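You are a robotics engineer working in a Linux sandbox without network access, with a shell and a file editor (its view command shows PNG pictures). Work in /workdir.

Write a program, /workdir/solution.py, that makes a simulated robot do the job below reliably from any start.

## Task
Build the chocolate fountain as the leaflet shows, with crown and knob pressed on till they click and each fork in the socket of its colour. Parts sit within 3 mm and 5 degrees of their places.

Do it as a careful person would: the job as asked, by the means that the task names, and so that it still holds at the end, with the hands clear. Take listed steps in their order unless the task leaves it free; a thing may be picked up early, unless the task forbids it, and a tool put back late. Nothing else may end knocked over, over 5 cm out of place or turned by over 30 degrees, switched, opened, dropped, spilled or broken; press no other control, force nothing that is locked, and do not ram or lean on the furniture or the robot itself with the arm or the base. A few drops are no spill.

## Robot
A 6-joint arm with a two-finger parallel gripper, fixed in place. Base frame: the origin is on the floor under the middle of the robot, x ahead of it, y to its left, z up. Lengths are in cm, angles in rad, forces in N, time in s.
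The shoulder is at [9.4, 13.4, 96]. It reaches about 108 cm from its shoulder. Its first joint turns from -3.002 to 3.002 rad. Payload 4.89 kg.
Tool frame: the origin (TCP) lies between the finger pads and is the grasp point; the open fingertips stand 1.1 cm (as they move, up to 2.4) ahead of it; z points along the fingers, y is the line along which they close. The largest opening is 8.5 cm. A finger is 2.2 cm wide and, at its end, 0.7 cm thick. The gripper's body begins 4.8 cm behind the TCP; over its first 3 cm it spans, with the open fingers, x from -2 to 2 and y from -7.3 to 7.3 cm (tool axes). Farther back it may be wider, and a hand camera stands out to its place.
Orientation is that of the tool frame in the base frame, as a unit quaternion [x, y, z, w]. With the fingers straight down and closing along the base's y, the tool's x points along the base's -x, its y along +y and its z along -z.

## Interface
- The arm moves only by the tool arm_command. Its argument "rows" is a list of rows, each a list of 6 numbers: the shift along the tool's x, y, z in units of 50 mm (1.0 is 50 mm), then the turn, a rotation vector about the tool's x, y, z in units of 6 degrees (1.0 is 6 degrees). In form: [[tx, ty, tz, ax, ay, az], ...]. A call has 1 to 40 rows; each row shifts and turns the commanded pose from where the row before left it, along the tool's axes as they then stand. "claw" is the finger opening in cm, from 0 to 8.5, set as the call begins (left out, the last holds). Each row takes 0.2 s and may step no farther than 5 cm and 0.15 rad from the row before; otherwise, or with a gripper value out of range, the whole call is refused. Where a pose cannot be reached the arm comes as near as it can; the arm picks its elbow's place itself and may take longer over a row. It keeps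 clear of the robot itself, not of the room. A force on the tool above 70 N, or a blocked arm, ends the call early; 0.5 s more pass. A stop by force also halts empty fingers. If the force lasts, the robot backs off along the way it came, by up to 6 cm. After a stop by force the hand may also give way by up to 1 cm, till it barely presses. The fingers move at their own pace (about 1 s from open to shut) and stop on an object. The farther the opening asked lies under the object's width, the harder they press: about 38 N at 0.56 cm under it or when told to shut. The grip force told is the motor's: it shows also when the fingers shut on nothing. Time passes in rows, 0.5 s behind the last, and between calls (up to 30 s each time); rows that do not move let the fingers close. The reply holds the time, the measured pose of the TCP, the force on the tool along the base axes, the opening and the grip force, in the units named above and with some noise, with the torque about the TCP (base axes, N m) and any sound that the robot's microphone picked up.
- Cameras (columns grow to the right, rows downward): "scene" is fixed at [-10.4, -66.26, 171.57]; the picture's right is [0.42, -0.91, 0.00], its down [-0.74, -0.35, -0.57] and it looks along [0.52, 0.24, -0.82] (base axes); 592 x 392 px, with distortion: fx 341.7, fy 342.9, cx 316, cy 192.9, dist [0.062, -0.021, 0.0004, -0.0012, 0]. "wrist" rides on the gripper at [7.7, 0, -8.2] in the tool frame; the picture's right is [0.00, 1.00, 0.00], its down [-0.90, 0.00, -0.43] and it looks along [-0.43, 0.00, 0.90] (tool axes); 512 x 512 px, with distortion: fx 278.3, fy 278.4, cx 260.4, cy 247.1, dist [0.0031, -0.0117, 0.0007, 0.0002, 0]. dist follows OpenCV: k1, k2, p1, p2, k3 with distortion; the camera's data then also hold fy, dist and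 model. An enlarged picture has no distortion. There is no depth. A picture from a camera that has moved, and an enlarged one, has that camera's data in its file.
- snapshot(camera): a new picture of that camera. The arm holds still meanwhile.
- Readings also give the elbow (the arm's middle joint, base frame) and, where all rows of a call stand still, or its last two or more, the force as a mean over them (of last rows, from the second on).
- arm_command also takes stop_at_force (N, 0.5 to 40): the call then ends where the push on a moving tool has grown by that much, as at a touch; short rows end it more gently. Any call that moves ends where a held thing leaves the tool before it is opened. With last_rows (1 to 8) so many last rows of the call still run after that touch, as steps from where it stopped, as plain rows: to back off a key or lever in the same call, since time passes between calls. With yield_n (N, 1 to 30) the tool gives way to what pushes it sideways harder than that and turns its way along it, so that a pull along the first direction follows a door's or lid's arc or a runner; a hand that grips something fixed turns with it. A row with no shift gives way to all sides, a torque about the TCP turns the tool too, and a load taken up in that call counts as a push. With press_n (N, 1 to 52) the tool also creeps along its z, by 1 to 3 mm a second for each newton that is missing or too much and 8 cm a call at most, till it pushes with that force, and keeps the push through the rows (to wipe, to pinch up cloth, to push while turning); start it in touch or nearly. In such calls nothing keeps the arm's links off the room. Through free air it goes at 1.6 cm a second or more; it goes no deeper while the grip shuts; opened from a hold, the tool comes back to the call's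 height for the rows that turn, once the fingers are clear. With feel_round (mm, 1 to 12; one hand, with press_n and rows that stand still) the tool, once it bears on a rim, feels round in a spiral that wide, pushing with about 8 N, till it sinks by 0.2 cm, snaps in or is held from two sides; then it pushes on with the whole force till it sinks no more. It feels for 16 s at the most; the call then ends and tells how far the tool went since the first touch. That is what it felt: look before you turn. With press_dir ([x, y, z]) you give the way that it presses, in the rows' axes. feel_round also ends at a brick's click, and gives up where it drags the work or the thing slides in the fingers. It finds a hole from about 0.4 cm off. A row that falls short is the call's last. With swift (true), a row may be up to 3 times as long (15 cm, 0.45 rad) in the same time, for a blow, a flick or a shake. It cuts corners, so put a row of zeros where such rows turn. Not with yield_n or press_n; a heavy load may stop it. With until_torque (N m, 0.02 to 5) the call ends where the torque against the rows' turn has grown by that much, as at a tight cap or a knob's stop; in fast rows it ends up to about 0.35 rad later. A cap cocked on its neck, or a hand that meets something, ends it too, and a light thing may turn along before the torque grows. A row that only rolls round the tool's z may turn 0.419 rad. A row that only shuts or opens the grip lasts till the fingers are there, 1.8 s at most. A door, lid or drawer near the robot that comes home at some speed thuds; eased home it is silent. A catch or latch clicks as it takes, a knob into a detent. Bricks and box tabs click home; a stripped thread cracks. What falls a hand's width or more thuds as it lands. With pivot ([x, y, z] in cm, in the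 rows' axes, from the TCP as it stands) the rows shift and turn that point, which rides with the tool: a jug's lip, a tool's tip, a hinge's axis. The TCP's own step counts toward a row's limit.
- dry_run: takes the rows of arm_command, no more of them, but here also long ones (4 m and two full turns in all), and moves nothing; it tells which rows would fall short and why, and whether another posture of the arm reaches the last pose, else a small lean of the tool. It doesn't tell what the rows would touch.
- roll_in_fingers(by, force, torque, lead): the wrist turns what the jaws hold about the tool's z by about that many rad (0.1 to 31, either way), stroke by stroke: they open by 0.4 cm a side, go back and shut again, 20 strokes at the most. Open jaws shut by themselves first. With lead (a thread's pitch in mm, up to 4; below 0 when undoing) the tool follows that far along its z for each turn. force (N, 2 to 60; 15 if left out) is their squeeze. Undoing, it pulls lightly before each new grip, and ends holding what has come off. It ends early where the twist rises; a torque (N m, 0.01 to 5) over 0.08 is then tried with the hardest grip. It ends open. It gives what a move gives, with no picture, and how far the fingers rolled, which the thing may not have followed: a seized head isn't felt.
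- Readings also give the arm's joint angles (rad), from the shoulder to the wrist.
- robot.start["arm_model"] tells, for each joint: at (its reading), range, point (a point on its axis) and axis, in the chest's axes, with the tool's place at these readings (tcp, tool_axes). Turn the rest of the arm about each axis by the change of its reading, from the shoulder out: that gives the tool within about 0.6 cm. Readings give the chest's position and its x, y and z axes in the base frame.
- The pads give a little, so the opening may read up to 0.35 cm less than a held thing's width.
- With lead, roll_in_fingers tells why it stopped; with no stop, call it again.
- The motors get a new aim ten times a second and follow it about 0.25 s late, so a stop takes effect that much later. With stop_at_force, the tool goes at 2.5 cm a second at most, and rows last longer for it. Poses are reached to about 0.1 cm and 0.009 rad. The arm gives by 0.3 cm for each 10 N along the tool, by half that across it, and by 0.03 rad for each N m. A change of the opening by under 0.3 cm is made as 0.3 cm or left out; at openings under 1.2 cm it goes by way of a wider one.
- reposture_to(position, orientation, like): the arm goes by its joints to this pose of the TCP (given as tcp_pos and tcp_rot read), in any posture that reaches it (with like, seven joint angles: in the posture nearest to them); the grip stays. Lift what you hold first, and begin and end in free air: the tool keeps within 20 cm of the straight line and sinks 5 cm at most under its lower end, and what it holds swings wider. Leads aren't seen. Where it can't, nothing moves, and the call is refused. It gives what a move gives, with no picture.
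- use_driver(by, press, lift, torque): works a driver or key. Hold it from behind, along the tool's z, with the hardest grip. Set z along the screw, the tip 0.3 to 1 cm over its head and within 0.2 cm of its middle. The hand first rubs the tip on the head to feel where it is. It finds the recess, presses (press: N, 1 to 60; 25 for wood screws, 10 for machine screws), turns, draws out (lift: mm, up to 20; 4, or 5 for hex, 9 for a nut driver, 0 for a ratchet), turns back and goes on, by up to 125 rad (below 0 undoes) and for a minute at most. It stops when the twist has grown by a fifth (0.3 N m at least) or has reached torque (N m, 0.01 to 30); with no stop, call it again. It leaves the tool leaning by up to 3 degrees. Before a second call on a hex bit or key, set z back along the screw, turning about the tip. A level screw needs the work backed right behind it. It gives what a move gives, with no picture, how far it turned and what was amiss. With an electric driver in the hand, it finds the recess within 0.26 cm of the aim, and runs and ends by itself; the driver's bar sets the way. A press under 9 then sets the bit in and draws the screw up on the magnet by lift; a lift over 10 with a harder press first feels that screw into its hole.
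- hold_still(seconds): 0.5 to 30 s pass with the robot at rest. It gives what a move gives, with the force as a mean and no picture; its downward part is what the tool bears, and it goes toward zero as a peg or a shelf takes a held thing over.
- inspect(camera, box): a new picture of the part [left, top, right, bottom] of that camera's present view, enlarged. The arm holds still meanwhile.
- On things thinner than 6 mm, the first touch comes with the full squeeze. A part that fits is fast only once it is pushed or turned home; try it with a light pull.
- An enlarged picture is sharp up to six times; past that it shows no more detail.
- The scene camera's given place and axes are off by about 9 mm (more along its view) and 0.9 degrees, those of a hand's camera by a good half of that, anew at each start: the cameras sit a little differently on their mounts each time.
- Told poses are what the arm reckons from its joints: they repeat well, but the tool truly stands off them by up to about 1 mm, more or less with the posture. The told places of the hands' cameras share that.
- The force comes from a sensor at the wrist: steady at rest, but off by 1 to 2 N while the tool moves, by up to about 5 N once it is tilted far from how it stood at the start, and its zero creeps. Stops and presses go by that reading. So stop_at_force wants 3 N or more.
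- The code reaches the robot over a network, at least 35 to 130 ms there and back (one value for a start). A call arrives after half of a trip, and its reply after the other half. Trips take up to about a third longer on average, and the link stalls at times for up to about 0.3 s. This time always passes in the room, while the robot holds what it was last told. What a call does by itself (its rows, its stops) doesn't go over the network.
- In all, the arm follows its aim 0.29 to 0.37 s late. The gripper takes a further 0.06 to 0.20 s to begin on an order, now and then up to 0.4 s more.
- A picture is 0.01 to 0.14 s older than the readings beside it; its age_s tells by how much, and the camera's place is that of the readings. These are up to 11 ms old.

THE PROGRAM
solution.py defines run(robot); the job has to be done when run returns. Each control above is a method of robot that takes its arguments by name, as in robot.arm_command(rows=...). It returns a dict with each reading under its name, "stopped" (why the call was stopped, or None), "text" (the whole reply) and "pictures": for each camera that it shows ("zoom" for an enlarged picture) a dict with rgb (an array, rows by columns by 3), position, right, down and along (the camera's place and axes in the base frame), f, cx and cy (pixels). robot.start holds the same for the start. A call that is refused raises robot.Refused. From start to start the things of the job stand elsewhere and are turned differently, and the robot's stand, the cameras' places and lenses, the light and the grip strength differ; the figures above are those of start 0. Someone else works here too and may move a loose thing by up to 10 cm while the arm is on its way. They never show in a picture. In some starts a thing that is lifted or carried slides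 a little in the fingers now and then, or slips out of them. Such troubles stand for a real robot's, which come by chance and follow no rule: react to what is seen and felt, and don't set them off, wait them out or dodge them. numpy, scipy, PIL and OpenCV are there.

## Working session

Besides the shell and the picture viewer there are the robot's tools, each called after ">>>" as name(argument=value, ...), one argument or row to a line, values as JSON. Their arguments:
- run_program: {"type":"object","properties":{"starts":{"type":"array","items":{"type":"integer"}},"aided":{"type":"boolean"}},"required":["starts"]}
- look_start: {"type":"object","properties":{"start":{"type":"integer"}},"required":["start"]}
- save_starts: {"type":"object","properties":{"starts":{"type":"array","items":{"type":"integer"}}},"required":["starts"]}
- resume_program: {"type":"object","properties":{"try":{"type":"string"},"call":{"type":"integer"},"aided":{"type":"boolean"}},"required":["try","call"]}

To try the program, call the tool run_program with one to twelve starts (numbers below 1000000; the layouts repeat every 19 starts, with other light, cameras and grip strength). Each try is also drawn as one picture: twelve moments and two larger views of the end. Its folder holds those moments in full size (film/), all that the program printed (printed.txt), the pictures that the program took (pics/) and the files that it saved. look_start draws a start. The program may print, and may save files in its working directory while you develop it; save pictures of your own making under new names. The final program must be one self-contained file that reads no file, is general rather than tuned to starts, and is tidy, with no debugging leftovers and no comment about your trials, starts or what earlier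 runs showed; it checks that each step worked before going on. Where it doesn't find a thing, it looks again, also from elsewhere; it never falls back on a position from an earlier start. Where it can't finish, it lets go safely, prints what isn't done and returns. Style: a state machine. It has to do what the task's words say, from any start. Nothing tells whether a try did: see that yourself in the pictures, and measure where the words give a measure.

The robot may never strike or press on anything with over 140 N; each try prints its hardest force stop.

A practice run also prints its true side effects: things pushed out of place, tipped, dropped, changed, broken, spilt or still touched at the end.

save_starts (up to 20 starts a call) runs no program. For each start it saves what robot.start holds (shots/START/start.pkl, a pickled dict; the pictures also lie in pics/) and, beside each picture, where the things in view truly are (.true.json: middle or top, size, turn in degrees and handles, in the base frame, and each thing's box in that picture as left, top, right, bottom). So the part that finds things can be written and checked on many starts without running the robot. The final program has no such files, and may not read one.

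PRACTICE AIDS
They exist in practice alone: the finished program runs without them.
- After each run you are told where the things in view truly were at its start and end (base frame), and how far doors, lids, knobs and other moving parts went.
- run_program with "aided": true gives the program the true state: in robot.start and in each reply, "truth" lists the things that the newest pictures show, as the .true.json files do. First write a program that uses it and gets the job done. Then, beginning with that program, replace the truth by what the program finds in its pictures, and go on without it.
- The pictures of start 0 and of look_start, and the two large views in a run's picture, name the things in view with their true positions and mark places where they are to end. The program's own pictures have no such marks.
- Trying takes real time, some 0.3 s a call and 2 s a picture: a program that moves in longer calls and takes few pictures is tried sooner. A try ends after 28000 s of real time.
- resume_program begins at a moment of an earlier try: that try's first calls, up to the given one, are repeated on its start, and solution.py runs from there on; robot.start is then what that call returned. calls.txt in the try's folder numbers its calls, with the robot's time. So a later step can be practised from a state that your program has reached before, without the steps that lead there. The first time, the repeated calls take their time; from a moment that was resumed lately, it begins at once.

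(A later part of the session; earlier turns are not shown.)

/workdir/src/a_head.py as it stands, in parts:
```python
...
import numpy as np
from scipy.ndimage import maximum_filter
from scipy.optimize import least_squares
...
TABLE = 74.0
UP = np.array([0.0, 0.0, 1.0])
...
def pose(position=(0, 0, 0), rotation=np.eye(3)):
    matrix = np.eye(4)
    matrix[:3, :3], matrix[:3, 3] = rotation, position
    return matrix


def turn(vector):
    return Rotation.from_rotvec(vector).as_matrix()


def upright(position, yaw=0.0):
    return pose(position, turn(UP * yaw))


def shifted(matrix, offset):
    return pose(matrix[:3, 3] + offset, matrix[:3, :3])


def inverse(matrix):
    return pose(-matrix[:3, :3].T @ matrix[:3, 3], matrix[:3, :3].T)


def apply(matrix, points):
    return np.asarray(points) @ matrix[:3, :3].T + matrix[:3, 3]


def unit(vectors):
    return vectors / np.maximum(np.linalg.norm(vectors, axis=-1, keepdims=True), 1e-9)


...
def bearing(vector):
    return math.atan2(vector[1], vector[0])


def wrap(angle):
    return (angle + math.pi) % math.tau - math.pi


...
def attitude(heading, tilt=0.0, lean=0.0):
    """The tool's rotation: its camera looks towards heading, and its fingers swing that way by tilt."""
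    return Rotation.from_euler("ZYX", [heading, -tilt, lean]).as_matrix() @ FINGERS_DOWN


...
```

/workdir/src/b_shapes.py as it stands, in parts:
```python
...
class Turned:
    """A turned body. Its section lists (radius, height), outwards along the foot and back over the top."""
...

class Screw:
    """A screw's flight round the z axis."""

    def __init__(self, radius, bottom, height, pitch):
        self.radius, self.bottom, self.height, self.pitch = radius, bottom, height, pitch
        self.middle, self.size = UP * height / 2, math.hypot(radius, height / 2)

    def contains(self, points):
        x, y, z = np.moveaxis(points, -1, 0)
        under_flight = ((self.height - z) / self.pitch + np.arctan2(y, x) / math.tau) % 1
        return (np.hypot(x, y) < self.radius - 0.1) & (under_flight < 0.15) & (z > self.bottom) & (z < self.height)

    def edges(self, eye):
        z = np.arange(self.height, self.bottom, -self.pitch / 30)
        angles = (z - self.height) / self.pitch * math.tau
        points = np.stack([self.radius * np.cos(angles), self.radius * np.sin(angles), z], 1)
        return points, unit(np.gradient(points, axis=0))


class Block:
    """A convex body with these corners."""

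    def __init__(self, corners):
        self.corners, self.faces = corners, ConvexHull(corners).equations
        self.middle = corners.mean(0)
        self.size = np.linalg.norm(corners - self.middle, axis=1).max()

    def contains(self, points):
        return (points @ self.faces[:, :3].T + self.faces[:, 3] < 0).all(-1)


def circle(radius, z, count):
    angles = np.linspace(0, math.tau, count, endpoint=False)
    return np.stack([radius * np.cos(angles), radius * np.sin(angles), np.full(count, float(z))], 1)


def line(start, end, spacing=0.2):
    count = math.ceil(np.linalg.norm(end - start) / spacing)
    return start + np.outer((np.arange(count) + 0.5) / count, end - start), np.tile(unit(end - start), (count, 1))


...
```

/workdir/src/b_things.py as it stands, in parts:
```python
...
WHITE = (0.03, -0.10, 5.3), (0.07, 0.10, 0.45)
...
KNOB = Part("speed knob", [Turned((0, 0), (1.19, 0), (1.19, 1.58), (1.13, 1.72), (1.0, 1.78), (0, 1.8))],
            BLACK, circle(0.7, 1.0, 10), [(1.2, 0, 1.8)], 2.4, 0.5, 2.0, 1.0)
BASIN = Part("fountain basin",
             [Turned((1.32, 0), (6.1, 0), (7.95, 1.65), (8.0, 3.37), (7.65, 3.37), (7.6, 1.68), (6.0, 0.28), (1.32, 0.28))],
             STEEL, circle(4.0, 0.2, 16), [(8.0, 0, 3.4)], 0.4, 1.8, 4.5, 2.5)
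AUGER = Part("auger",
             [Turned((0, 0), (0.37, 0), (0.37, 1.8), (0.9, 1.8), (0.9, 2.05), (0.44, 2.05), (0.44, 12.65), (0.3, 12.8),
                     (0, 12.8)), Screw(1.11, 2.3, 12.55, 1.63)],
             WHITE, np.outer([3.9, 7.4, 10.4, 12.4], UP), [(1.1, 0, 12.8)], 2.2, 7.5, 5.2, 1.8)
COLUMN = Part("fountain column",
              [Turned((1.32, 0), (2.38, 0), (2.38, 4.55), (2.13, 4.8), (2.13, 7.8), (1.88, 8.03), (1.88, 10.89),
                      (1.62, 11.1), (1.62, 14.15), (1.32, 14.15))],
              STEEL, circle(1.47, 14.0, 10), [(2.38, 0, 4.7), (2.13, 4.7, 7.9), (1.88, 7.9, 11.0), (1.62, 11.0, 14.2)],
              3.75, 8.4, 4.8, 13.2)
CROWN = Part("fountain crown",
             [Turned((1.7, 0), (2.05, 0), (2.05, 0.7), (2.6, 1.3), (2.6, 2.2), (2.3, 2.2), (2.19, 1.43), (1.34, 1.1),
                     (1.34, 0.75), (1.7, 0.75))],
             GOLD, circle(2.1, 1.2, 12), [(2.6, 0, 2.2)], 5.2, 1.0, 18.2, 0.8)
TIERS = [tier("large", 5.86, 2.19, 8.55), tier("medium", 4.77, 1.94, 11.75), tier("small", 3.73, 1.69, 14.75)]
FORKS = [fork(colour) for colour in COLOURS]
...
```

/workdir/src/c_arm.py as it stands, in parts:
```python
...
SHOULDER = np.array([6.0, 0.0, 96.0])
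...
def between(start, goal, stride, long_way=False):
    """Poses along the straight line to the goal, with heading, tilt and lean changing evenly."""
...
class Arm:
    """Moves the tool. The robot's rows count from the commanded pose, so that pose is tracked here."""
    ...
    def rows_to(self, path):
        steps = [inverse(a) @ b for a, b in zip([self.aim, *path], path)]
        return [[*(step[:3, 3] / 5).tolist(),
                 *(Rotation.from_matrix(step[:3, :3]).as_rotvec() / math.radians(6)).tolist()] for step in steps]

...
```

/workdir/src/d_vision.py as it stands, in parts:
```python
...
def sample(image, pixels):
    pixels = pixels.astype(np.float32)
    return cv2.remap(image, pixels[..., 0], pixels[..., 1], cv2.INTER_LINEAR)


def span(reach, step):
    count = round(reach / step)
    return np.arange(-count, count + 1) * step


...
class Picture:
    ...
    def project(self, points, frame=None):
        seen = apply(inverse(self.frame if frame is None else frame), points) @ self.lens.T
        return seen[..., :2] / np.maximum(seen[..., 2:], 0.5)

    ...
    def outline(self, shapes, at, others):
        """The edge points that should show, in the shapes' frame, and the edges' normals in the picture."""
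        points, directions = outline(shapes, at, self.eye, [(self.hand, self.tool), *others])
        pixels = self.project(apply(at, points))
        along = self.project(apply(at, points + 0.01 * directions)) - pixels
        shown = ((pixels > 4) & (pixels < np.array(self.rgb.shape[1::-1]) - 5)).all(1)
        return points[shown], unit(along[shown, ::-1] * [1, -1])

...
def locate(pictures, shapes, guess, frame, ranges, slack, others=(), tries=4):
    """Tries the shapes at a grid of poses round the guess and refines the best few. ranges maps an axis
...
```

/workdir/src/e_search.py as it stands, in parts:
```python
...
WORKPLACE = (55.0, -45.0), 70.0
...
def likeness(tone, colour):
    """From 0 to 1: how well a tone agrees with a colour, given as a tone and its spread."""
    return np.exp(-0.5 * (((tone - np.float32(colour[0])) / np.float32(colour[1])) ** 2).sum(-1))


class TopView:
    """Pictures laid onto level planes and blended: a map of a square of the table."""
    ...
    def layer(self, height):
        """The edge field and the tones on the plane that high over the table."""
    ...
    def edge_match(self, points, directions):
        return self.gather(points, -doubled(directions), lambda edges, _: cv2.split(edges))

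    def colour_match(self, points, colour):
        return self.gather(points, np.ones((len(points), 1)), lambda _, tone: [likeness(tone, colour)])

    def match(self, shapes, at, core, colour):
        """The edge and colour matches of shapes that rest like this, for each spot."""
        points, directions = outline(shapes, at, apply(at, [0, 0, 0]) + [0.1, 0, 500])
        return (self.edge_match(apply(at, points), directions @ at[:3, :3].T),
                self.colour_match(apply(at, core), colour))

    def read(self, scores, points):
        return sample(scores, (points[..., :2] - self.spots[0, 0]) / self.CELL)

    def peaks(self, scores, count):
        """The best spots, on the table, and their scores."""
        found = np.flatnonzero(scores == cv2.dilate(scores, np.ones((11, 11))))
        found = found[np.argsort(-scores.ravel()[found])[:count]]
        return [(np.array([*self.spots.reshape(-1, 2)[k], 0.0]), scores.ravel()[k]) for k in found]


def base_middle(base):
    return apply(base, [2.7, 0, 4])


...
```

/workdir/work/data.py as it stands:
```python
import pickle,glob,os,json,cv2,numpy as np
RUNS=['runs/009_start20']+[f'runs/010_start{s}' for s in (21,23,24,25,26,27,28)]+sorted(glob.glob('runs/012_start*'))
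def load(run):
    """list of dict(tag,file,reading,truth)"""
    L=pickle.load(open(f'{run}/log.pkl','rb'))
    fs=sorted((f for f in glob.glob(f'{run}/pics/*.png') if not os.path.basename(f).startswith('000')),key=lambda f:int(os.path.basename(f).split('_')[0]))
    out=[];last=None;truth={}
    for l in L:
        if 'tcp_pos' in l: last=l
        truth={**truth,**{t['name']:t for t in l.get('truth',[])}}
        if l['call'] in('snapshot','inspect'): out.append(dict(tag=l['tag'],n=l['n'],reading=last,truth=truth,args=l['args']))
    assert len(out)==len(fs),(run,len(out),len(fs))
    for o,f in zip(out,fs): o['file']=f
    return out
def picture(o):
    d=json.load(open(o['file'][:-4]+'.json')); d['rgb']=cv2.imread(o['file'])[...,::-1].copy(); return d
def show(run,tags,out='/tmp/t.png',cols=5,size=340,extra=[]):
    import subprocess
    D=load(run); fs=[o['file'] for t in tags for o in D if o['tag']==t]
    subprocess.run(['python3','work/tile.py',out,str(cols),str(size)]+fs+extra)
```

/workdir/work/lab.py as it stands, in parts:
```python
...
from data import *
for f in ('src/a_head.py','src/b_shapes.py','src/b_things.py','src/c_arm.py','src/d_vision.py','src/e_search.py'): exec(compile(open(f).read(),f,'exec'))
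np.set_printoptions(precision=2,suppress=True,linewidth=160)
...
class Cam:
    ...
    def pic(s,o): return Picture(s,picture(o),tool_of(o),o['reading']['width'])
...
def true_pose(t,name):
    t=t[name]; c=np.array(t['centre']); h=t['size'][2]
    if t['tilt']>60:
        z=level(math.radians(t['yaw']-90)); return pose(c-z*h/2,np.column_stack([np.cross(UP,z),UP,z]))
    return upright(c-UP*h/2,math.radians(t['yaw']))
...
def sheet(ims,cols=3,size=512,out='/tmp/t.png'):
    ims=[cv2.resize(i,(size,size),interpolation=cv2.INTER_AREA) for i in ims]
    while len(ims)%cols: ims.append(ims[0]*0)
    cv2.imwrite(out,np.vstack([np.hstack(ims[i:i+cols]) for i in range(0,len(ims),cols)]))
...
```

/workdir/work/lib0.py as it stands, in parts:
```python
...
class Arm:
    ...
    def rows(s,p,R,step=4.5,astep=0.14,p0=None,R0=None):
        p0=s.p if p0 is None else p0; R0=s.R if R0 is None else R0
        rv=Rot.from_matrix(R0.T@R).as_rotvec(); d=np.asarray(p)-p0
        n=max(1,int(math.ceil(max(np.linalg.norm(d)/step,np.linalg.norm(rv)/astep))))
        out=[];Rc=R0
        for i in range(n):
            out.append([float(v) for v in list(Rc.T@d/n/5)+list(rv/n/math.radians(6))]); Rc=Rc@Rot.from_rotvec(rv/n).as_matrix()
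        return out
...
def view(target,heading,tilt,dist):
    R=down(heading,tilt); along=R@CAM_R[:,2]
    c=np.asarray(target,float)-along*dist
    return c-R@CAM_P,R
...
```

```bash
cd /workdir; cat >> src/e_search.py <<'E'


def find_table(view, base):
    """The pose of the table's top, x pointing away from the robot, and half its size."""
    redness = view.layer(0.0)[1][..., 0]
    wood = np.median(view.read(redness, apply(base, circle(14, 0, 60) + [2.7, 0, 0])[None]))
    mask = cv2.morphologyEx(np.uint8(cv2.blur(redness, (5, 5)) > wood - 0.07), cv2.MORPH_OPEN, np.ones((13, 13)))
    contour = max(cv2.findContours(mask, cv2.RETR_EXTERNAL, cv2.CHAIN_APPROX_SIMPLE)[0], key=cv2.contourArea)
    corners = cv2.boxPoints(cv2.minAreaRect(contour)) * view.CELL + view.spots[0, 0]
    middle = np.array([*corners.mean(0), TABLE])
    depth, length = sorted([corners[1] - corners[0], corners[2] - corners[1]], key=np.linalg.norm)
    depth *= np.sign(depth @ (middle - SHOULDER)[:2])
    return upright(middle, bearing(depth)), np.linalg.norm([depth, length], axis=1) / 2


def find_leaflet(view, heading):
    """The pose of the leaflet's lower edge, where white paper begins, with wood before it and beside it."""
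    def strip(depths, sides):
        return np.array([(x, y, 0) for x in depths for y in sides])

    best = None
    for yaw in heading + span(0.3, 0.03):
        at, across = upright(UP * TABLE, yaw), span(20.5, 1.0)
        edge = apply(at, strip([0], across))
        scores = view.edge_match(edge, np.tile(at[:3, 1], (len(edge), 1)))
        scores += view.colour_match(apply(at, strip([0.75, 2], across)), WHITE)
        scores -= view.colour_match(apply(at, strip([-1, -2], across)), WHITE)
        scores -= view.colour_match(apply(at, strip([0.5, 1.5], [-24, -23, -22, 22, 23, 24])), WHITE) / 2
        spot, score = view.peaks(scores, 1)[0]
        if best is None or score > best[0]:
            best = score, shifted(at, spot)
    return best
E
cat > work/t1.py <<'E'
exec(open('work/lab.py').read())
for r in RUNS:
    D=load(r); cam=Cam(r); P=[cam.pic(o) for o in D if o['tag']=='survey']; t0=time.time(); T=D[-1]['truth']; B=np.load(r+'/base2.npy')
    v=TopView(P,*WORKPLACE); tb,half=find_table(v,B); s,l=find_leaflet(v,bearing(tb[:3,0])); msg=''
    if 'leaflet' in T: msg=(apply(inverse(l),T['leaflet']['centre']),round(math.degrees(wrap(bearing(l[:3,0])-math.radians(T['leaflet']['yaw']+90))),1))
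    print(r[-2:],tb[:2,3],round(math.degrees(bearing(tb[:3,0])),1),half*2,'leaflet',round(float(s),2),apply(inverse(tb),l[:3,3])[:2],msg,round(time.time()-t0,1))
E
python3 work/t1.py
```

```text
20 [ 59.88 -43.75] -45.0 [ 69.83 130.64] leaflet 1.79 [9.28 1.5 ] (array([ 9.65,  0.25, 13.3 ]), -0.7) 1.3
21 [ 59.54 -43.11] -45.2 [ 70.18 139.76] leaflet 1.56 [12.08  4.52] (array([ 9.47, -0.14, 13.3 ]), -1.7) 1.3
23 [ 56.19 -61.06] -45.0 [ 69.65 130.99] leaflet 1.74 [7.95 3.45] (array([ 9.55,  0.42, 13.3 ]), 0.0) 1.3
24 [ 46.38 -56.75] -45.0 [ 70.53 169.18] leaflet 1.88 [13.52 18.12] (array([ 9.51,  0.04, 13.3 ]), -1.0) 1.3
25 [ 49.06 -54.19] -45.0 [ 69.65 130.99] leaflet 1.5 [10.08 10.69] (array([ 9.46, -0.5 , 13.3 ]), 0.7) 1.2
26 [ 48.69 -47.31] -45.0 [ 70.36 141.95] leaflet 1.55 [4.95 2.21] (array([ 9.47,  0.35, 13.3 ]), 0.3) 1.3
27 [ 43.19 -59.81] -45.0 [ 70.   157.15] leaflet 1.5 [13.08  1.86] (array([ 9.47,  0.21, 13.3 ]), -0.7) 1.3
28 [ 57.22 -53.04] -45.1 [ 69.8  138.07] leaflet 1.84 [10.59  6.79] (array([ 9.52, -0.02, 13.3 ]), 0.2) 1.2
22 [ 58.75 -58.63] -45.0 [ 70.18 133.47] leaflet 1.69 [12.82  6.98] (array([ 9.68,  0.44, 13.3 ]), -0.4) 1.3
29 [ 70.35 -47.12] -44.9 [ 69.9  130.58] leaflet 1.66 [11.53  5.64] (array([ 9.51, -0.62, 13.3 ]), -0.7) 1.3
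30 [ 56.   -61.59] -45.1 [ 69.97 131.78] leaflet 1.8 [12.66  1.15] (array([ 9.34,  0.09, 13.3 ]), -0.8) 1.2
31 [ 73.5  -50.88] -45.0 [ 70.18 131.7 ] leaflet 1.42 [ 12.29 -11.58] (array([ 9.6 ,  0.03, 13.3 ]), -0.6) 1.2
32 [ 46.87 -63.5 ] -45.0 [ 70.18 157.51] leaflet 1.66 [12.64 13.7 ] (array([ 9.47,  0.18, 13.3 ]), 0.4) 1.2
33 [ 57.1  -46.28] -45.1 [ 69.97 138.94] leaflet 1.58 [10.68  8.99] (array([ 9.47,  0.3 , 13.3 ]), -0.8) 1.2
34 [ 59.56 -50.76] -45.1 [ 70.01 141.44] leaflet 1.78 [8.95 4.4 ] (array([ 9.59,  0.51, 13.3 ]), 0.3) 1.2
35 [ 63.31 -54.06] -45.0 [ 69.83 130.46] leaflet 1.42 [12.64 -1.06] (array([ 9.51,  0.25, 13.3 ]), 0.0) 1.2
36 [ 62.33 -55.17] -45.1 [ 70.2  144.08] leaflet 1.87 [11.47 11.04] (array([ 9.49,  0.48, 13.3 ]), -0.2) 1.2
37 [ 53.11 -49.35] -45.5 [ 72.82 140.33] leaflet 1.62 [13.85 -3.6 ] (array([ 9.34,  0.01, 13.3 ]), 0.2) 1.2
38 [ 59.89 -50.57] -45.1 [ 69.84 130.47] leaflet 1.74 [13.13 -8.68] (array([ 9.53,  0.66, 13.3 ]), -0.8) 1.2
42 [ 55.94 -61.31] -45.0 [ 70.   132.05] leaflet 1.67 [8.13 3.98] (array([ 9.37,  0.25, 13.3 ]), 0.0) 1.2
```

```bash
cd /workdir; cat > work/s3.py <<'E'
exec(open('work/lab.py').read())
from collections import defaultdict
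STAND=Turned((0.5,0),(2.8,0),(2.8,1.8),(0.5,1.8))
def lying(part,yaw,height,dip=0):
    R=turn(UP*yaw)@turn([0,math.pi/2+dip,0]); return pose(UP*(TABLE+height)-R@(UP*part.height/2),R)
def colour_share(pictures,part,at):
    v=[]
    for p in pictures:
        px=p.project(apply(at,part.core))[None]; ok=sample(p.free,px)[0]>0
        v+=list(likeness(sample(p.tones,px)[0],part.colour)[ok])
    return np.mean(v) if v else 0
def best_pictures(P,pt,n=3):
    ok=[p for p in P if sample(p.free,p.project(pt[None])[None])[0,0]]
    return sorted(ok,key=lambda p:np.linalg.norm(p.eye-pt))[:n]
res=defaultdict(list)
for r in RUNS[int(sys.argv[1])::2]:
    D=load(r); cam=Cam(r); P=[cam.pic(o) for o in D if o['tag']=='survey']; t0=time.time(); T=[o for o in D if o['tag']=='calib'][0]['truth']; B=np.load(r+'/base2.npy')
    v=TopView(P,*WORKPLACE); tb,half=find_table(v,B); s,l=find_leaflet(v,bearing(tb[:3,0]))
    pts=np.dstack([v.spots,np.full(v.spots.shape[:2],TABLE)])
    ok=(np.abs(apply(inverse(tb),pts)[...,:2])<half).all(-1); q=apply(inverse(l),pts); ok&=~((q[...,0]>-1)&(np.abs(q[...,1])<22+0.3*q[...,0])); ok&=np.linalg.norm(pts-base_middle(B)*[1,1,0]-UP*TABLE,axis=2)>10
    for part in [BASIN,*TIERS,AUGER,COLUMN,CROWN,*FORKS,KNOB]:
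        if part.name not in T: continue
        tp=true_pose(T,part.name); mid=apply(tp,UP*part.height/2); t0=time.time()
        if part in FORKS: rests=[lying(part,y,2.0) for y in np.arange(0,math.tau,math.tau/36)]
        else: rests=[upright((0,0,TABLE+(0.6 if part is AUGER else 0)))]
        shapes=part.shapes+([STAND] if part is AUGER else []); C=[]
        for at in rests:
            if part in FORKS:
                p_,d_=outline(shapes,at,UP*500+[.1,0,0]); p_=apply(at,p_); p_[:,2]=TABLE+2; e=v.edge_match(p_,d_@at[:3,:3].T); c=v.colour_match(apply(at,part.core),part.colour)
            else: e,c=v.match(shapes,at,part.core,part.colour)
            C+=[(s,shifted(at,spot)) for spot,s in v.peaks(e*(0.25+c)*ok,4)]
        C=sorted(C,key=lambda x:-x[0])[:4]; rows=[]
        for s,at in C:
            m_=apply(at,UP*part.height/2); pics=best_pictures(P,m_)
            if not pics: continue
            fr=upright(m_,bearing(at[:3,2]) if part in FORKS else 0)
            m=locate(pics,shapes,at,fr,{0:span(.4,.1),1:span(.4,.1),**({5:span(.09,.03)} if part in FORKS else {})},[.5,.5,0,0,0,.1 if part in FORKS else 0],tries=1)
            d=np.linalg.norm(apply(m.at,UP*part.height/2)-mid); good=d<1 and m.at[:3,2]@tp[:3,2]>.98
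            rows.append((good,s,m.support,colour_share(pics,part,m.at),d))
        res[part.name.split()[-1] if part in FORKS else part.name].append((r[-2:],rows,time.time()-t0))
        if part not in FORKS: ok&=np.linalg.norm(v.spots-mid[:2],axis=2)>part.bulk[0][0]+(2.5 if part is AUGER else 1)
pickle.dump(dict(res),open(f'/tmp/s3_{sys.argv[1]}.pkl','wb'))
E
cat > work/s4.py <<'E'
import pickle,numpy as np
np.set_printoptions(precision=2,suppress=True,linewidth=160)
a,b=[pickle.load(open(f'/tmp/s3_{k}.pkl','rb')) for k in (0,1)]
for n in a:
    X=a[n]+b[n]; g=np.array([max(r for r in rows if r[0])[1:] for _,rows,_ in X if any(r[0] for r in rows)]); f=np.array([r[1:] for _,rows,_ in X for r in rows if not r[0]])
    print(f'{n:16s}',len(g),'/',len(X),'first',sum(rows[0][0] for _,rows,_ in X),'good min',g.min(0)[:3],'med',np.median(g,0),'dmax',g[:,3].max().round(2),'false max',f.max(0)[:3],'prod',(g[:,1]*(.25+g[:,2])).min().round(2),(f[:,1]*(.25+f[:,2])).max().round(2),round(X[0][2],1))
E
export OMP_NUM_THREADS=1 OPENBLAS_NUM_THREADS=1; python3 work/s3.py 0 & python3 work/s3.py 1; wait; python3 work/s4.py
```

```text
fountain basin   20 / 20 first 20 good min [0.68 0.87 0.54] med [0.98 0.93 0.89 0.07] dmax 0.24 false max [0.3  0.33 0.87] prod 0.73 0.36 0.9
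large tier       20 / 20 first 20 good min [0.61 0.73 0.56] med [0.75 0.8  0.76 0.1 ] dmax 0.28 false max [0.29 0.63 0.68] prod 0.62 0.34 0.7
medium tier      20 / 20 first 20 good min [0.6  0.68 0.59] med [0.71 0.79 0.77 0.1 ] dmax 0.29 false max [0.33 0.64 0.63] prod 0.68 0.35 0.3
small tier       20 / 20 first 20 good min [0.49 0.75 0.43] med [0.68 0.82 0.65 0.13] dmax 0.4 false max [0.48 0.73 0.68] prod 0.55 0.54 0.3
auger            20 / 20 first 20 good min [0.24 0.61 0.43] med [0.34 0.68 0.68 0.09] dmax 0.17 false max [0.22 0.45 0.96] prod 0.44 0.4 7.6
fountain column  20 / 20 first 20 good min [0.22 0.56 0.4 ] med [0.34 0.72 0.72 0.1 ] dmax 0.4 false max [0.29 0.52 0.97] prod 0.46 0.46 0.9
fountain crown   20 / 20 first 20 good min [0.65 0.81 0.6 ] med [0.78 0.89 0.7  0.09] dmax 0.23 false max [0.23 0.69 0.32] prod 0.69 0.21 0.8
fork             80 / 80 first 80 good min [0.46 0.6  0.45] med [0.59 0.76 0.82 0.09] dmax 0.2 false max [0.53 0.76 0.95] prod 0.53 0.82 2.3
speed knob       19 / 20 first 19 good min [0.39 0.54 0.27] med [0.59 0.94 0.76 0.08] dmax 0.88 false max [0.52 0.73 0.78] prod 0.44 0.76 0.1
```

```bash
cd /workdir; python3 - <<'E'
import pickle,numpy as np
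np.set_printoptions(precision=2,suppress=True,linewidth=160)
a,b=[pickle.load(open(f'/tmp/s3_{k}.pkl','rb')) for k in (0,1)]
for n in ['speed knob','small tier','fountain column']:
    print(n)
    for r,rows,_ in a[n]+b[n]:
        x=np.array(rows,float)
        if x[1,1]>0.7*x[0,1] or not x[0,0]: print(r,*x[:3])
E
python3 - <<'E'
exec(open('/workdir/work/lab.py').read())
E
```

```text
speed knob
23 [1.   0.47 0.87 0.56 0.25] [ 0.    0.45  0.58  0.28 97.26] [ 0.    0.28  0.31  0.39 39.12]
42 [ 0.    0.29  0.27  0.65 37.95] [ 0.    0.26  0.26  0.64 53.  ] [ 0.    0.25  0.41  0.07 97.04]
small tier
28 [1.   0.63 0.9  0.62 0.11] [ 0.    0.48  0.73  0.49 93.4 ] [ 0.    0.17  0.53  0.13 73.71]
fountain column
20 [1.   0.37 0.68 0.87 0.2 ] [ 0.    0.29  0.24  0.66 51.8 ] [ 0.    0.13  0.25  0.54 46.62]
27 [1.   0.28 0.61 0.73 0.11] [ 0.    0.24  0.22  0.68 23.86] [ 0.    0.16  0.36  0.65 21.7 ]
22 [1.   0.28 0.71 0.84 0.02] [ 0.    0.21  0.28  0.58 85.28] [0.   0.17 0.36 0.5  2.2 ]
32 [1.   0.29 0.74 0.68 0.06] [ 0.    0.24  0.25  0.5  84.98] [ 0.    0.16  0.3   0.34 36.48]
36 [1.   0.36 0.66 0.71 0.11] [ 0.    0.25  0.21  0.61 82.07] [ 0.    0.13  0.32  0.66 42.03]
```

```bash
cd /workdir; python3 - <<'E'
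exec(open('/workdir/work/lab.py').read())
r='runs/012_start42'; D=load(r); cam=Cam(r); P=[cam.pic(o) for o in D if o['tag']=='survey']; T=[o for o in D if o['tag']=='calib'][0]['truth']
k=np.array(T['speed knob']['centre']); print(k); ims=[]
for p in P:
    u,v=p.project(k).astype(int); im=p.rgb[...,::-1].copy(); cv2.circle(im,(u,v),14,(0,255,0),1); ims.append(im)
sheet(ims,3,400)
E
```

```text
[ 94.8 -51.7  74.9]
```

View /tmp/t.png

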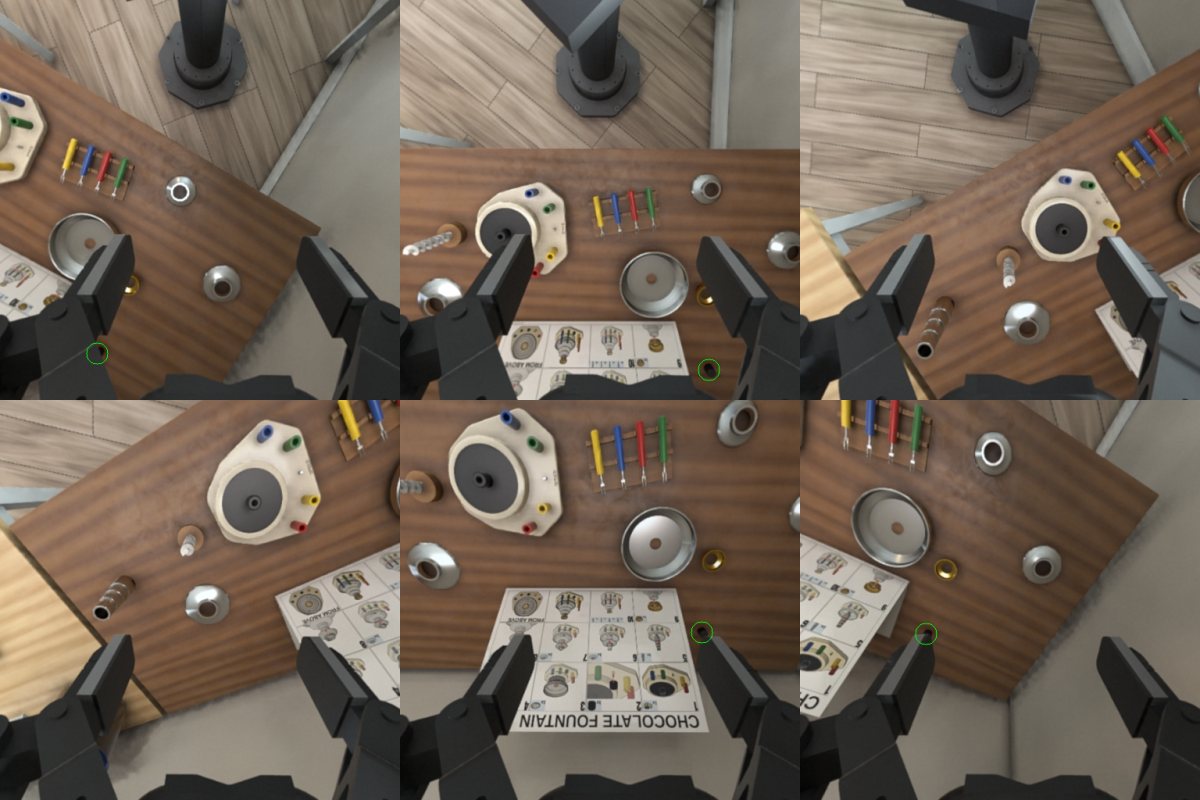

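```bash
cd /workdir; python3 -c "
import cv2; im=cv2.imread('work/leaflet.png'); print(im.shape); s=1500/im.shape[1]; cv2.imwrite('/tmp/t.png',cv2.resize(im,None,fx=s,fy=s,interpolation=cv2.INTER_AREA))"
```

```text
(1536, 2048, 3)
```

View /tmp/t.png

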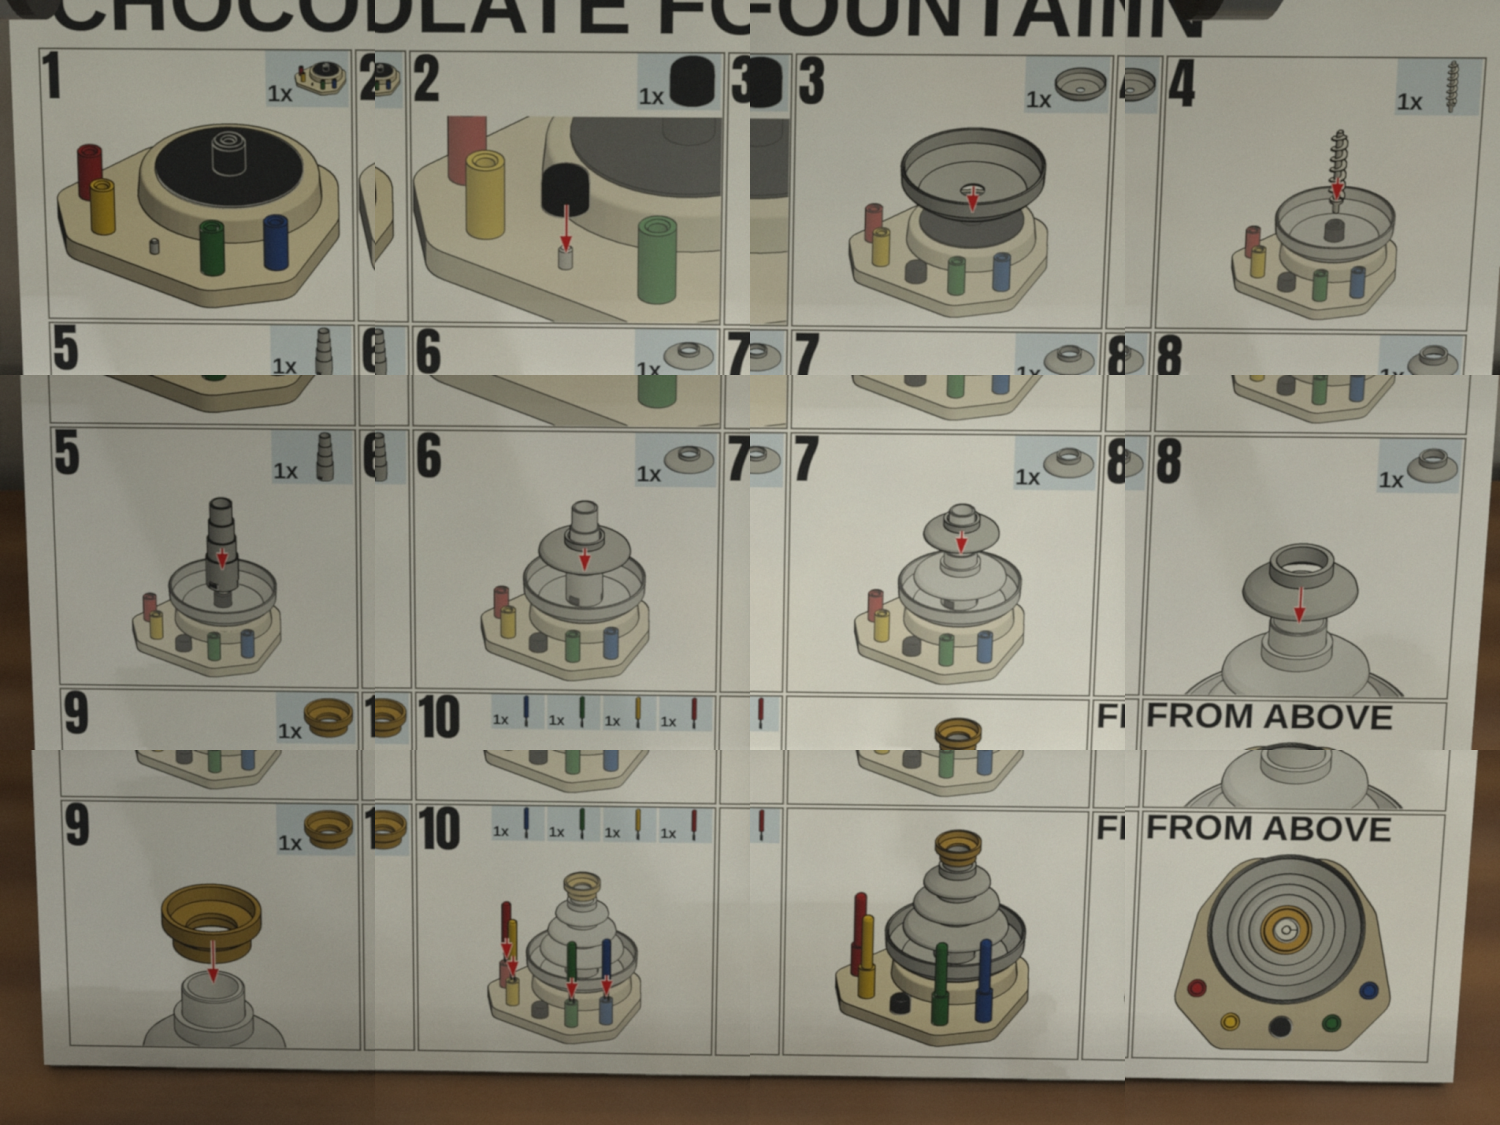

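```bash
cd /workdir; python3 - <<'E'
exec(open('/workdir/work/lab.py').read())
ims=[]
for r in RUNS[:18]:
    D=load(r); cam=Cam(r); O=[o for o in D if o['tag']=='lifted fountain column']
    if not O: continue
    o=[o for o in D if o['tag']=='near fountain column'][-1]; p=cam.pic(o); T=true_pose(o['truth'],'fountain column')
    # unwrap the foot
    a=np.radians(np.arange(-80,80,0.6))+bearing(p.eye-T[:3,3]); z=np.arange(4.5,-.5,-0.035)
    pts=np.stack([2.38*np.cos(a)[None]+0*z[:,None],2.38*np.sin(a)[None]+0*z[:,None],z[:,None]+0*a[None]],-1)+T[:3,3]
    im=sample(p.rgb,p.project(pts))[...,::-1].copy(); im=(255*(im/255.)**.7).astype(np.uint8)
    for k in range(4):
        x=int((math.degrees(wrap(bearing(T[:3,0])+k*math.pi/2-a[0]-math.radians(80)))+80)/0.6); cv2.putText(im,str(k*90),(x-8,14),0,.45,(0,255,255),1); cv2.line(im,(x,16),(x,30),(0,255,255),1)
    ims.append(im)
while len(ims)%5: ims.append(ims[0]*0)
cv2.imwrite('/tmp/t.png',np.vstack([np.hstack(ims[i:i+5]) for i in range(0,len(ims),5)]))
E
```

```text
(no output)
```

View /tmp/t.png

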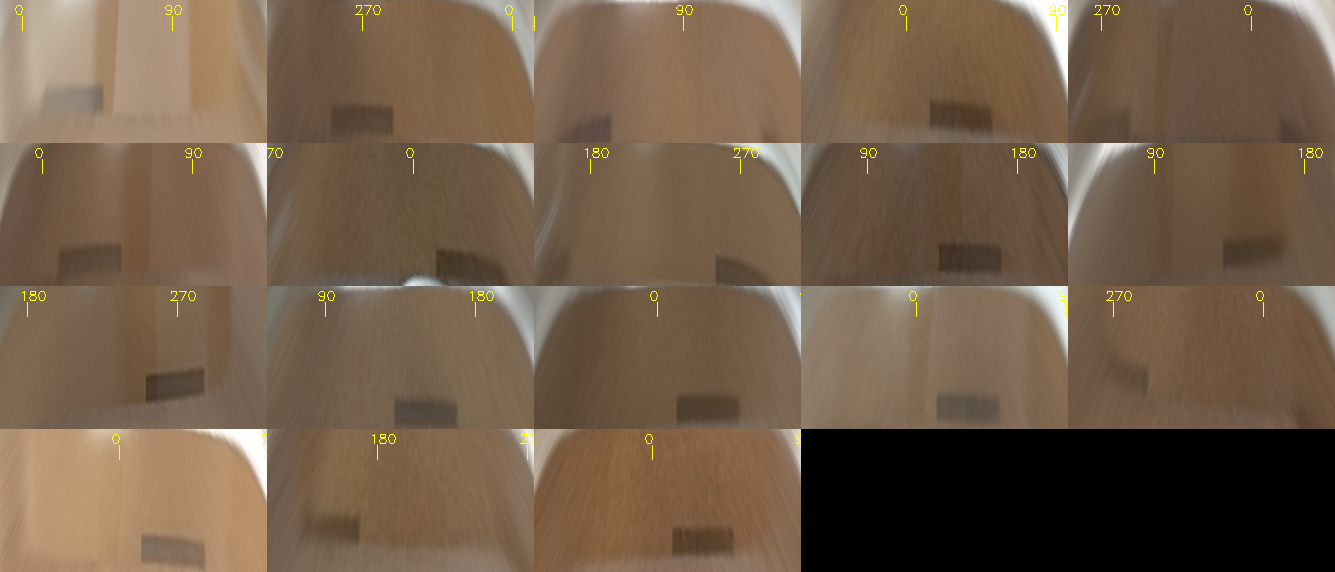

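```bash
cd /workdir; cat >> src/e_search.py <<'E'


def face_window(picture, column):
    """Turns the column's frame so that its x points through one of the three dark windows in its foot."""
    def brightness(heights):
        rings = np.array([apply(column, circle(2.38, z, 360)) for z in heights])
        return sample(picture.tones, picture.project(rings))[..., 2].mean(0)

    facing = circle(1, 0, 360) @ unit(apply(inverse(column), picture.eye)[:3] * [1, 1, 0])
    weight = np.maximum(facing - 0.2, 0).reshape(3, -1)
    darker = (brightness([1.3, 1.5]) - brightness([0.4, 0.6, 0.8])).reshape(3, -1)
    darker = uniform_filter1d((darker * weight).sum(0) / weight.sum(0), 37, mode="wrap")
    return column @ upright((0, 0, 0), math.radians(darker.argmax()))
E
sed -i 's/from scipy.ndimage import maximum_filter/from scipy.ndimage import maximum_filter, uniform_filter1d/' src/a_head.py
python3 - <<'E'
exec(open('/workdir/work/lab.py').read())
for tag in ('look','near'):
  out=[]
  for r in RUNS:
    D=load(r); cam=Cam(r); O=[o for o in D if o['tag']==tag+' fountain column']
    if not O: continue
    o=O[-1]; p=cam.pic(o); T=true_pose(o['truth'],'fountain column'); m=locate([p],COLUMN.shapes,T,T,{0:span(.4,.1),1:span(.4,.1)},[.5,.5,0,0,0,0])
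    w=face_window(p,m.at); out.append((math.degrees(bearing(w[:3,0])-bearing(T[:3,0]))+30)%120-60)
  print(np.round(out))
E
python3 work/parts.py look auger;python3 work/parts.py near auger
cat > /tmp/x.py <<'E'
def run(robot):
    arm=Arm(robot)
    r=robot.dry_run(rows=arm.rows_to([shifted(arm.aim,UP*5)])); print(r)
    r=robot.dry_run(rows=arm.rows_to([shifted(arm.aim,UP*5),shifted(arm.aim,np.array([60,0,0]))])); print(r)
    r=robot.dry_run(rows=arm.rows_to([shifted(arm.aim,UP*5),pose([22,-5,90],attitude(0))])); print(r)
    r=robot.dry_run(rows=arm.rows_to(between(arm.aim,pose([19,-48,86],attitude(-1.3,-0.96)),4))); print(r)
    print({k:v for k,v in robot.start.items() if k not in('pictures','text','arm_model')})
E
cat src/a_head.py src/c_arm.py /tmp/x.py > solution.py
```

```text
[-0. -1.  1.  1.  0. -2.  1. -0.  1.  1.  1. -1.  0.  0.  1.  0.  1.  0.  1. -0.]
[-0. -1. -0.  1. -3. -1.  1. -0.  1.  1.  1. -1.  0.  0. -2.  0.  1.  1.  1. -1.]
auger 20 mean [ 0.02 -0.01  0.  ] sd [0.07 0.07 0.  ] max [0.16 0.15 0.  ] support [0.68 0.69 0.84 0.88] pts 200
[44. 45. 39. 81. 42. 55. 59. 52. 43. 26. 53. 88. 45. 45. 43. 39. 88. 34. 46. 37.]
auger 20 mean [ 0.02 -0.02  0.  ] sd [0.08 0.07 0.  ] max [0.16 0.16 0.  ] support [0.72 0.76 0.82 0.89] pts 209
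[87. 32. 56. 90. 29. 27. 68. 61. 24. 30. 46. 23. 52. 52. 56. 53. 85. 39. 30. 37.]
```

>>> run_program(
  starts=[25],
)

```text
start 25: the program ran to its end; ended at 0 s after 4 calls; force stops 0; side effects: none; picture: runs/013_start25/film.png
truly, at the start (base frame, cm): fountain base middle [28.6, -53.4, 77.5], turned -48.0 degrees; fountain basin middle [58.2, -43.1, 75.7], turned -132.0 degrees; auger middle [12.7, -63.0, 81.0], turned -151.0 degrees; fountain column middle [44.9, -63.4, 81.1], turned 140.0 degrees; large tier middle [36.5, -78.9, 75.2], turned -29.0 degrees; medium tier middle [64.3, -15.0, 75.2], turned 57.0 degrees; small tier middle [79.6, -5.9, 75.2], turned 9.0 degrees; green dipping fork middle [49.0, -28.5, 76.0], turned -135.0 degrees; red dipping fork middle [46.2, -31.3, 76.0], turned -135.0 degrees; blue dipping fork middle [43.4, -34.2, 76.0], turned -135.0 degrees; yellow dipping fork middle [40.5, -37.1, 76.0], turned -135.0 degrees; fountain crown middle [66.1, -27.5, 75.1], turned 54.0 degrees; speed knob middle [51.4, -18.2, 74.9], turned 71.0 degrees; fork rest middle [44.9, -32.9, 74.9], turned -135.0 degrees
truly, at the end (base frame, cm): fountain base middle [28.6, -53.4, 77.5], turned -48.0 degrees; fountain basin middle [58.2, -43.1, 75.7], turned -132.0 degrees; auger middle [12.7, -63.0, 81.0], turned -151.0 degrees; fountain column middle [44.9, -63.4, 81.1], turned 140.0 degrees; large tier middle [36.5, -78.9, 75.2], turned -29.0 degrees; medium tier middle [64.3, -15.0, 75.2], turned 57.0 degrees; small tier middle [79.6, -5.9, 75.2], turned 9.0 degrees; green dipping fork middle [49.0, -28.5, 76.0], turned -135.0 degrees; red dipping fork middle [46.2, -31.3, 76.0], turned -135.0 degrees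; blue dipping fork middle [43.4, -34.2, 76.0], turned -135.0 degrees; yellow dipping fork middle [40.5, -37.1, 76.0], turned -135.0 degrees; fountain crown middle [66.1, -27.5, 75.1], turned 54.0 degrees; speed knob middle [51.4, -18.2, 74.9], turned 71.0 degrees; fork rest middle [44.9, -32.9, 74.9], turned -135.0 degrees
{'stopped': None, 'text': 'every row is in reach', 'every row is in reach': '', 'pictures': {}}
{'stopped': None, 'text': 'would fall short: row 2 (row 2: joint 3 at its end (1 is at the shoulder); short by 10.1 cm and 0.0 rad; no clear posture reaches the last pose from here)', 'would fall short': 'row 2 (row 2: joint 3 at its end (1 is at the shoulder); short by 10.1 cm and 0.0 rad; no clear posture reaches the last pose from here)', 'pictures': {}}
{'stopped': None, 'text': "would fall short: row 2 (row 2: the arm would meet the robot's body; short by 5.6 cm and 0.0 rad; no clear posture reaches the last pose from here; it does with the tool turned by [-0.192, 0.192, 0.0] rad about the base axes)", 'would fall short': "row 2 (row 2: the arm would meet the robot's body; short by 5.6 cm and 0.0 rad; no clear posture reaches the last pose from here; it does with the tool turned by [-0.192, 0.192, 0.0] rad about the base axes)", 'pictures': {}}
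{'stopped': None, 'text': 'every row is in reach', 'every row is in reach': '', 'pictures': {}}
{'stopped': None, 't': 0.0, 'tcp_pos': [38.94, -20.75, 105.02], 'tcp_rot': [0.0, 1.0, 0.0, 0.0], 'wrist_force': [0.0, 0.0, 0.0], 'moment': [0.0, 0.0, 0.0], 'width': 8.53, 'finger_force': 0.0, 'joint angles': [-0.913, -0.284, 0.0, 2.049, 1.765, 1.571, -0.913], 'elbow': [-0.69, 9.89, 136.79], 'chest position': [0.01, 0.02, 96.0], 'chest axes': [[1.0, 0.0, 0.0], [0.0, 1.0, 0.0], [0.0, 0.0, 1.0]]}
```

```bash
cd /workdir; python3 - <<'E'
s=open('src/b_shapes.py').read()
a=s.index("class Screw:"); b=s.index("class Block:")
s=s[:a]+'''class Screw:
    """A screw's flight round the z axis. Its upper face crosses the x axis at the height phase."""

    def __init__(self, radius, bottom, top, pitch, thickness, phase):
        self.radius, self.bottom, self.top = radius, bottom, top
        self.pitch, self.thickness, self.phase = pitch, thickness, phase
        self.middle, self.size = UP * top / 2, math.hypot(radius, top / 2)

    def contains(self, points):
        x, y, z = np.moveaxis(points, -1, 0)
        depth = (self.phase + np.arctan2(y, x) / math.tau * self.pitch - z) % self.pitch
        return (np.hypot(x, y) < self.radius - 0.04) & (depth < self.thickness) & (z > self.bottom) & (z < self.top)

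    def edges(self, eye):
        z = np.arange(self.top, self.bottom, -self.pitch / 24)
        angles = (z - self.phase) / self.pitch * math.tau
        rim = np.stack([self.radius * np.cos(angles), self.radius * np.sin(angles), z], 1)
        return np.vstack([rim, rim - UP * self.thickness]), np.tile(unit(np.gradient(rim, axis=0)), (2, 1))


'''+s[b:]
open('src/b_shapes.py','w').write(s)
s=open('src/b_things.py').read()
s=s.replace("Screw(1.11, 2.3, 12.55, 1.63)","Screw(1.11, 2.3, 12.5, 1.63, 0.25, 12.0)")
open('src/b_things.py','w').write(s)
E
cat > /tmp/a.py <<'E'
exec(open('/workdir/work/lab.py').read())
data=[]
for r in RUNS[::2]:
    D=load(r); cam=Cam(r)
    for tag in('look','near'):
        o=[o for o in D if o['tag']==tag+' auger'][-1]; data.append((cam.pic(o),true_pose(o['truth'],'auger')@upright((0,0,0),-math.pi/2)))
for rad,pitch,th in eval(sys.argv[1]):
    S=[AUGER.shapes[0],Screw(rad,2.3,12.5,pitch,th,12.0)]; out=[]
    for p,T in data:
        m=locate([p],S,T,T,{0:span(.2,.1),1:span(.2,.1),5:span(3.1,.2)},[.5,.5,0,0,0,1],tries=2); out.append((m.support,math.degrees(wrap(bearing(m.at[:3,0])-bearing(T[:3,0])))))
    out=np.array(out); print(rad,pitch,th,out[:,0].mean().round(3),out[:,0].min().round(2),np.median(out[:,1]).round(),np.sort(out[:,1]-np.median(out[:,1])).round().astype(int))
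E
export OMP_NUM_THREADS=1; python3 /tmp/a.py "[(1.11,1.63,.15),(1.11,1.63,.2),(1.11,1.63,.25),(1.11,1.63,.3)]" & python3 /tmp/a.py "[(1.11,1.6,.2),(1.11,1.66,.2),(1.08,1.63,.2),(1.14,1.63,.2)]"; wait
```

```text
1.11 1.63 0.15 0.839 0.72 1.0 [-12  -9  -6  -5  -5  -5  -2  -2  -2  -2   2   2   3   3   3   4   4   6   9  64]
1.11 1.63 0.2 0.836 0.69 -6.0 [-14  -5  -4  -4  -3  -2  -1   0   0   0   0   0   4   5   5   5   6   6   7   8]
1.11 1.63 0.25 0.837 0.72 -9.0 [-10  -7  -7  -4  -2  -2  -1  -1  -1   0   0   0   2   4   4   5   6   7   7   7]
1.11 1.63 0.3 0.834 0.73 -9.0 [-14 -10  -8  -4  -4  -3  -3  -1  -1   0   0   0   1   1   2   3   4   6   7   7]
1.11 1.6 0.2 0.813 0.66 1.0 [-17 -15  -6  -6  -6  -5  -5  -4  -2  -2   2   3   4   5   5   5   6   6   7   8]
1.11 1.66 0.2 0.854 0.74 -8.0 [-12  -7  -6  -4  -3  -3  -2   0   0   0   0   1   1   4   4   5   6   6   6   7]
1.08 1.63 0.2 0.78 0.64 11.0 [-18 -18 -17 -15 -13 -10  -8  -2  -2   0   0   1   1   1   2   2   6  13  14  59]
1.14 1.63 0.2 0.844 0.7 0.0 [-53 -25 -10  -9  -8  -4  -3  -3  -3   0   0   1   2   2   4   4   4   5   6  13]
```

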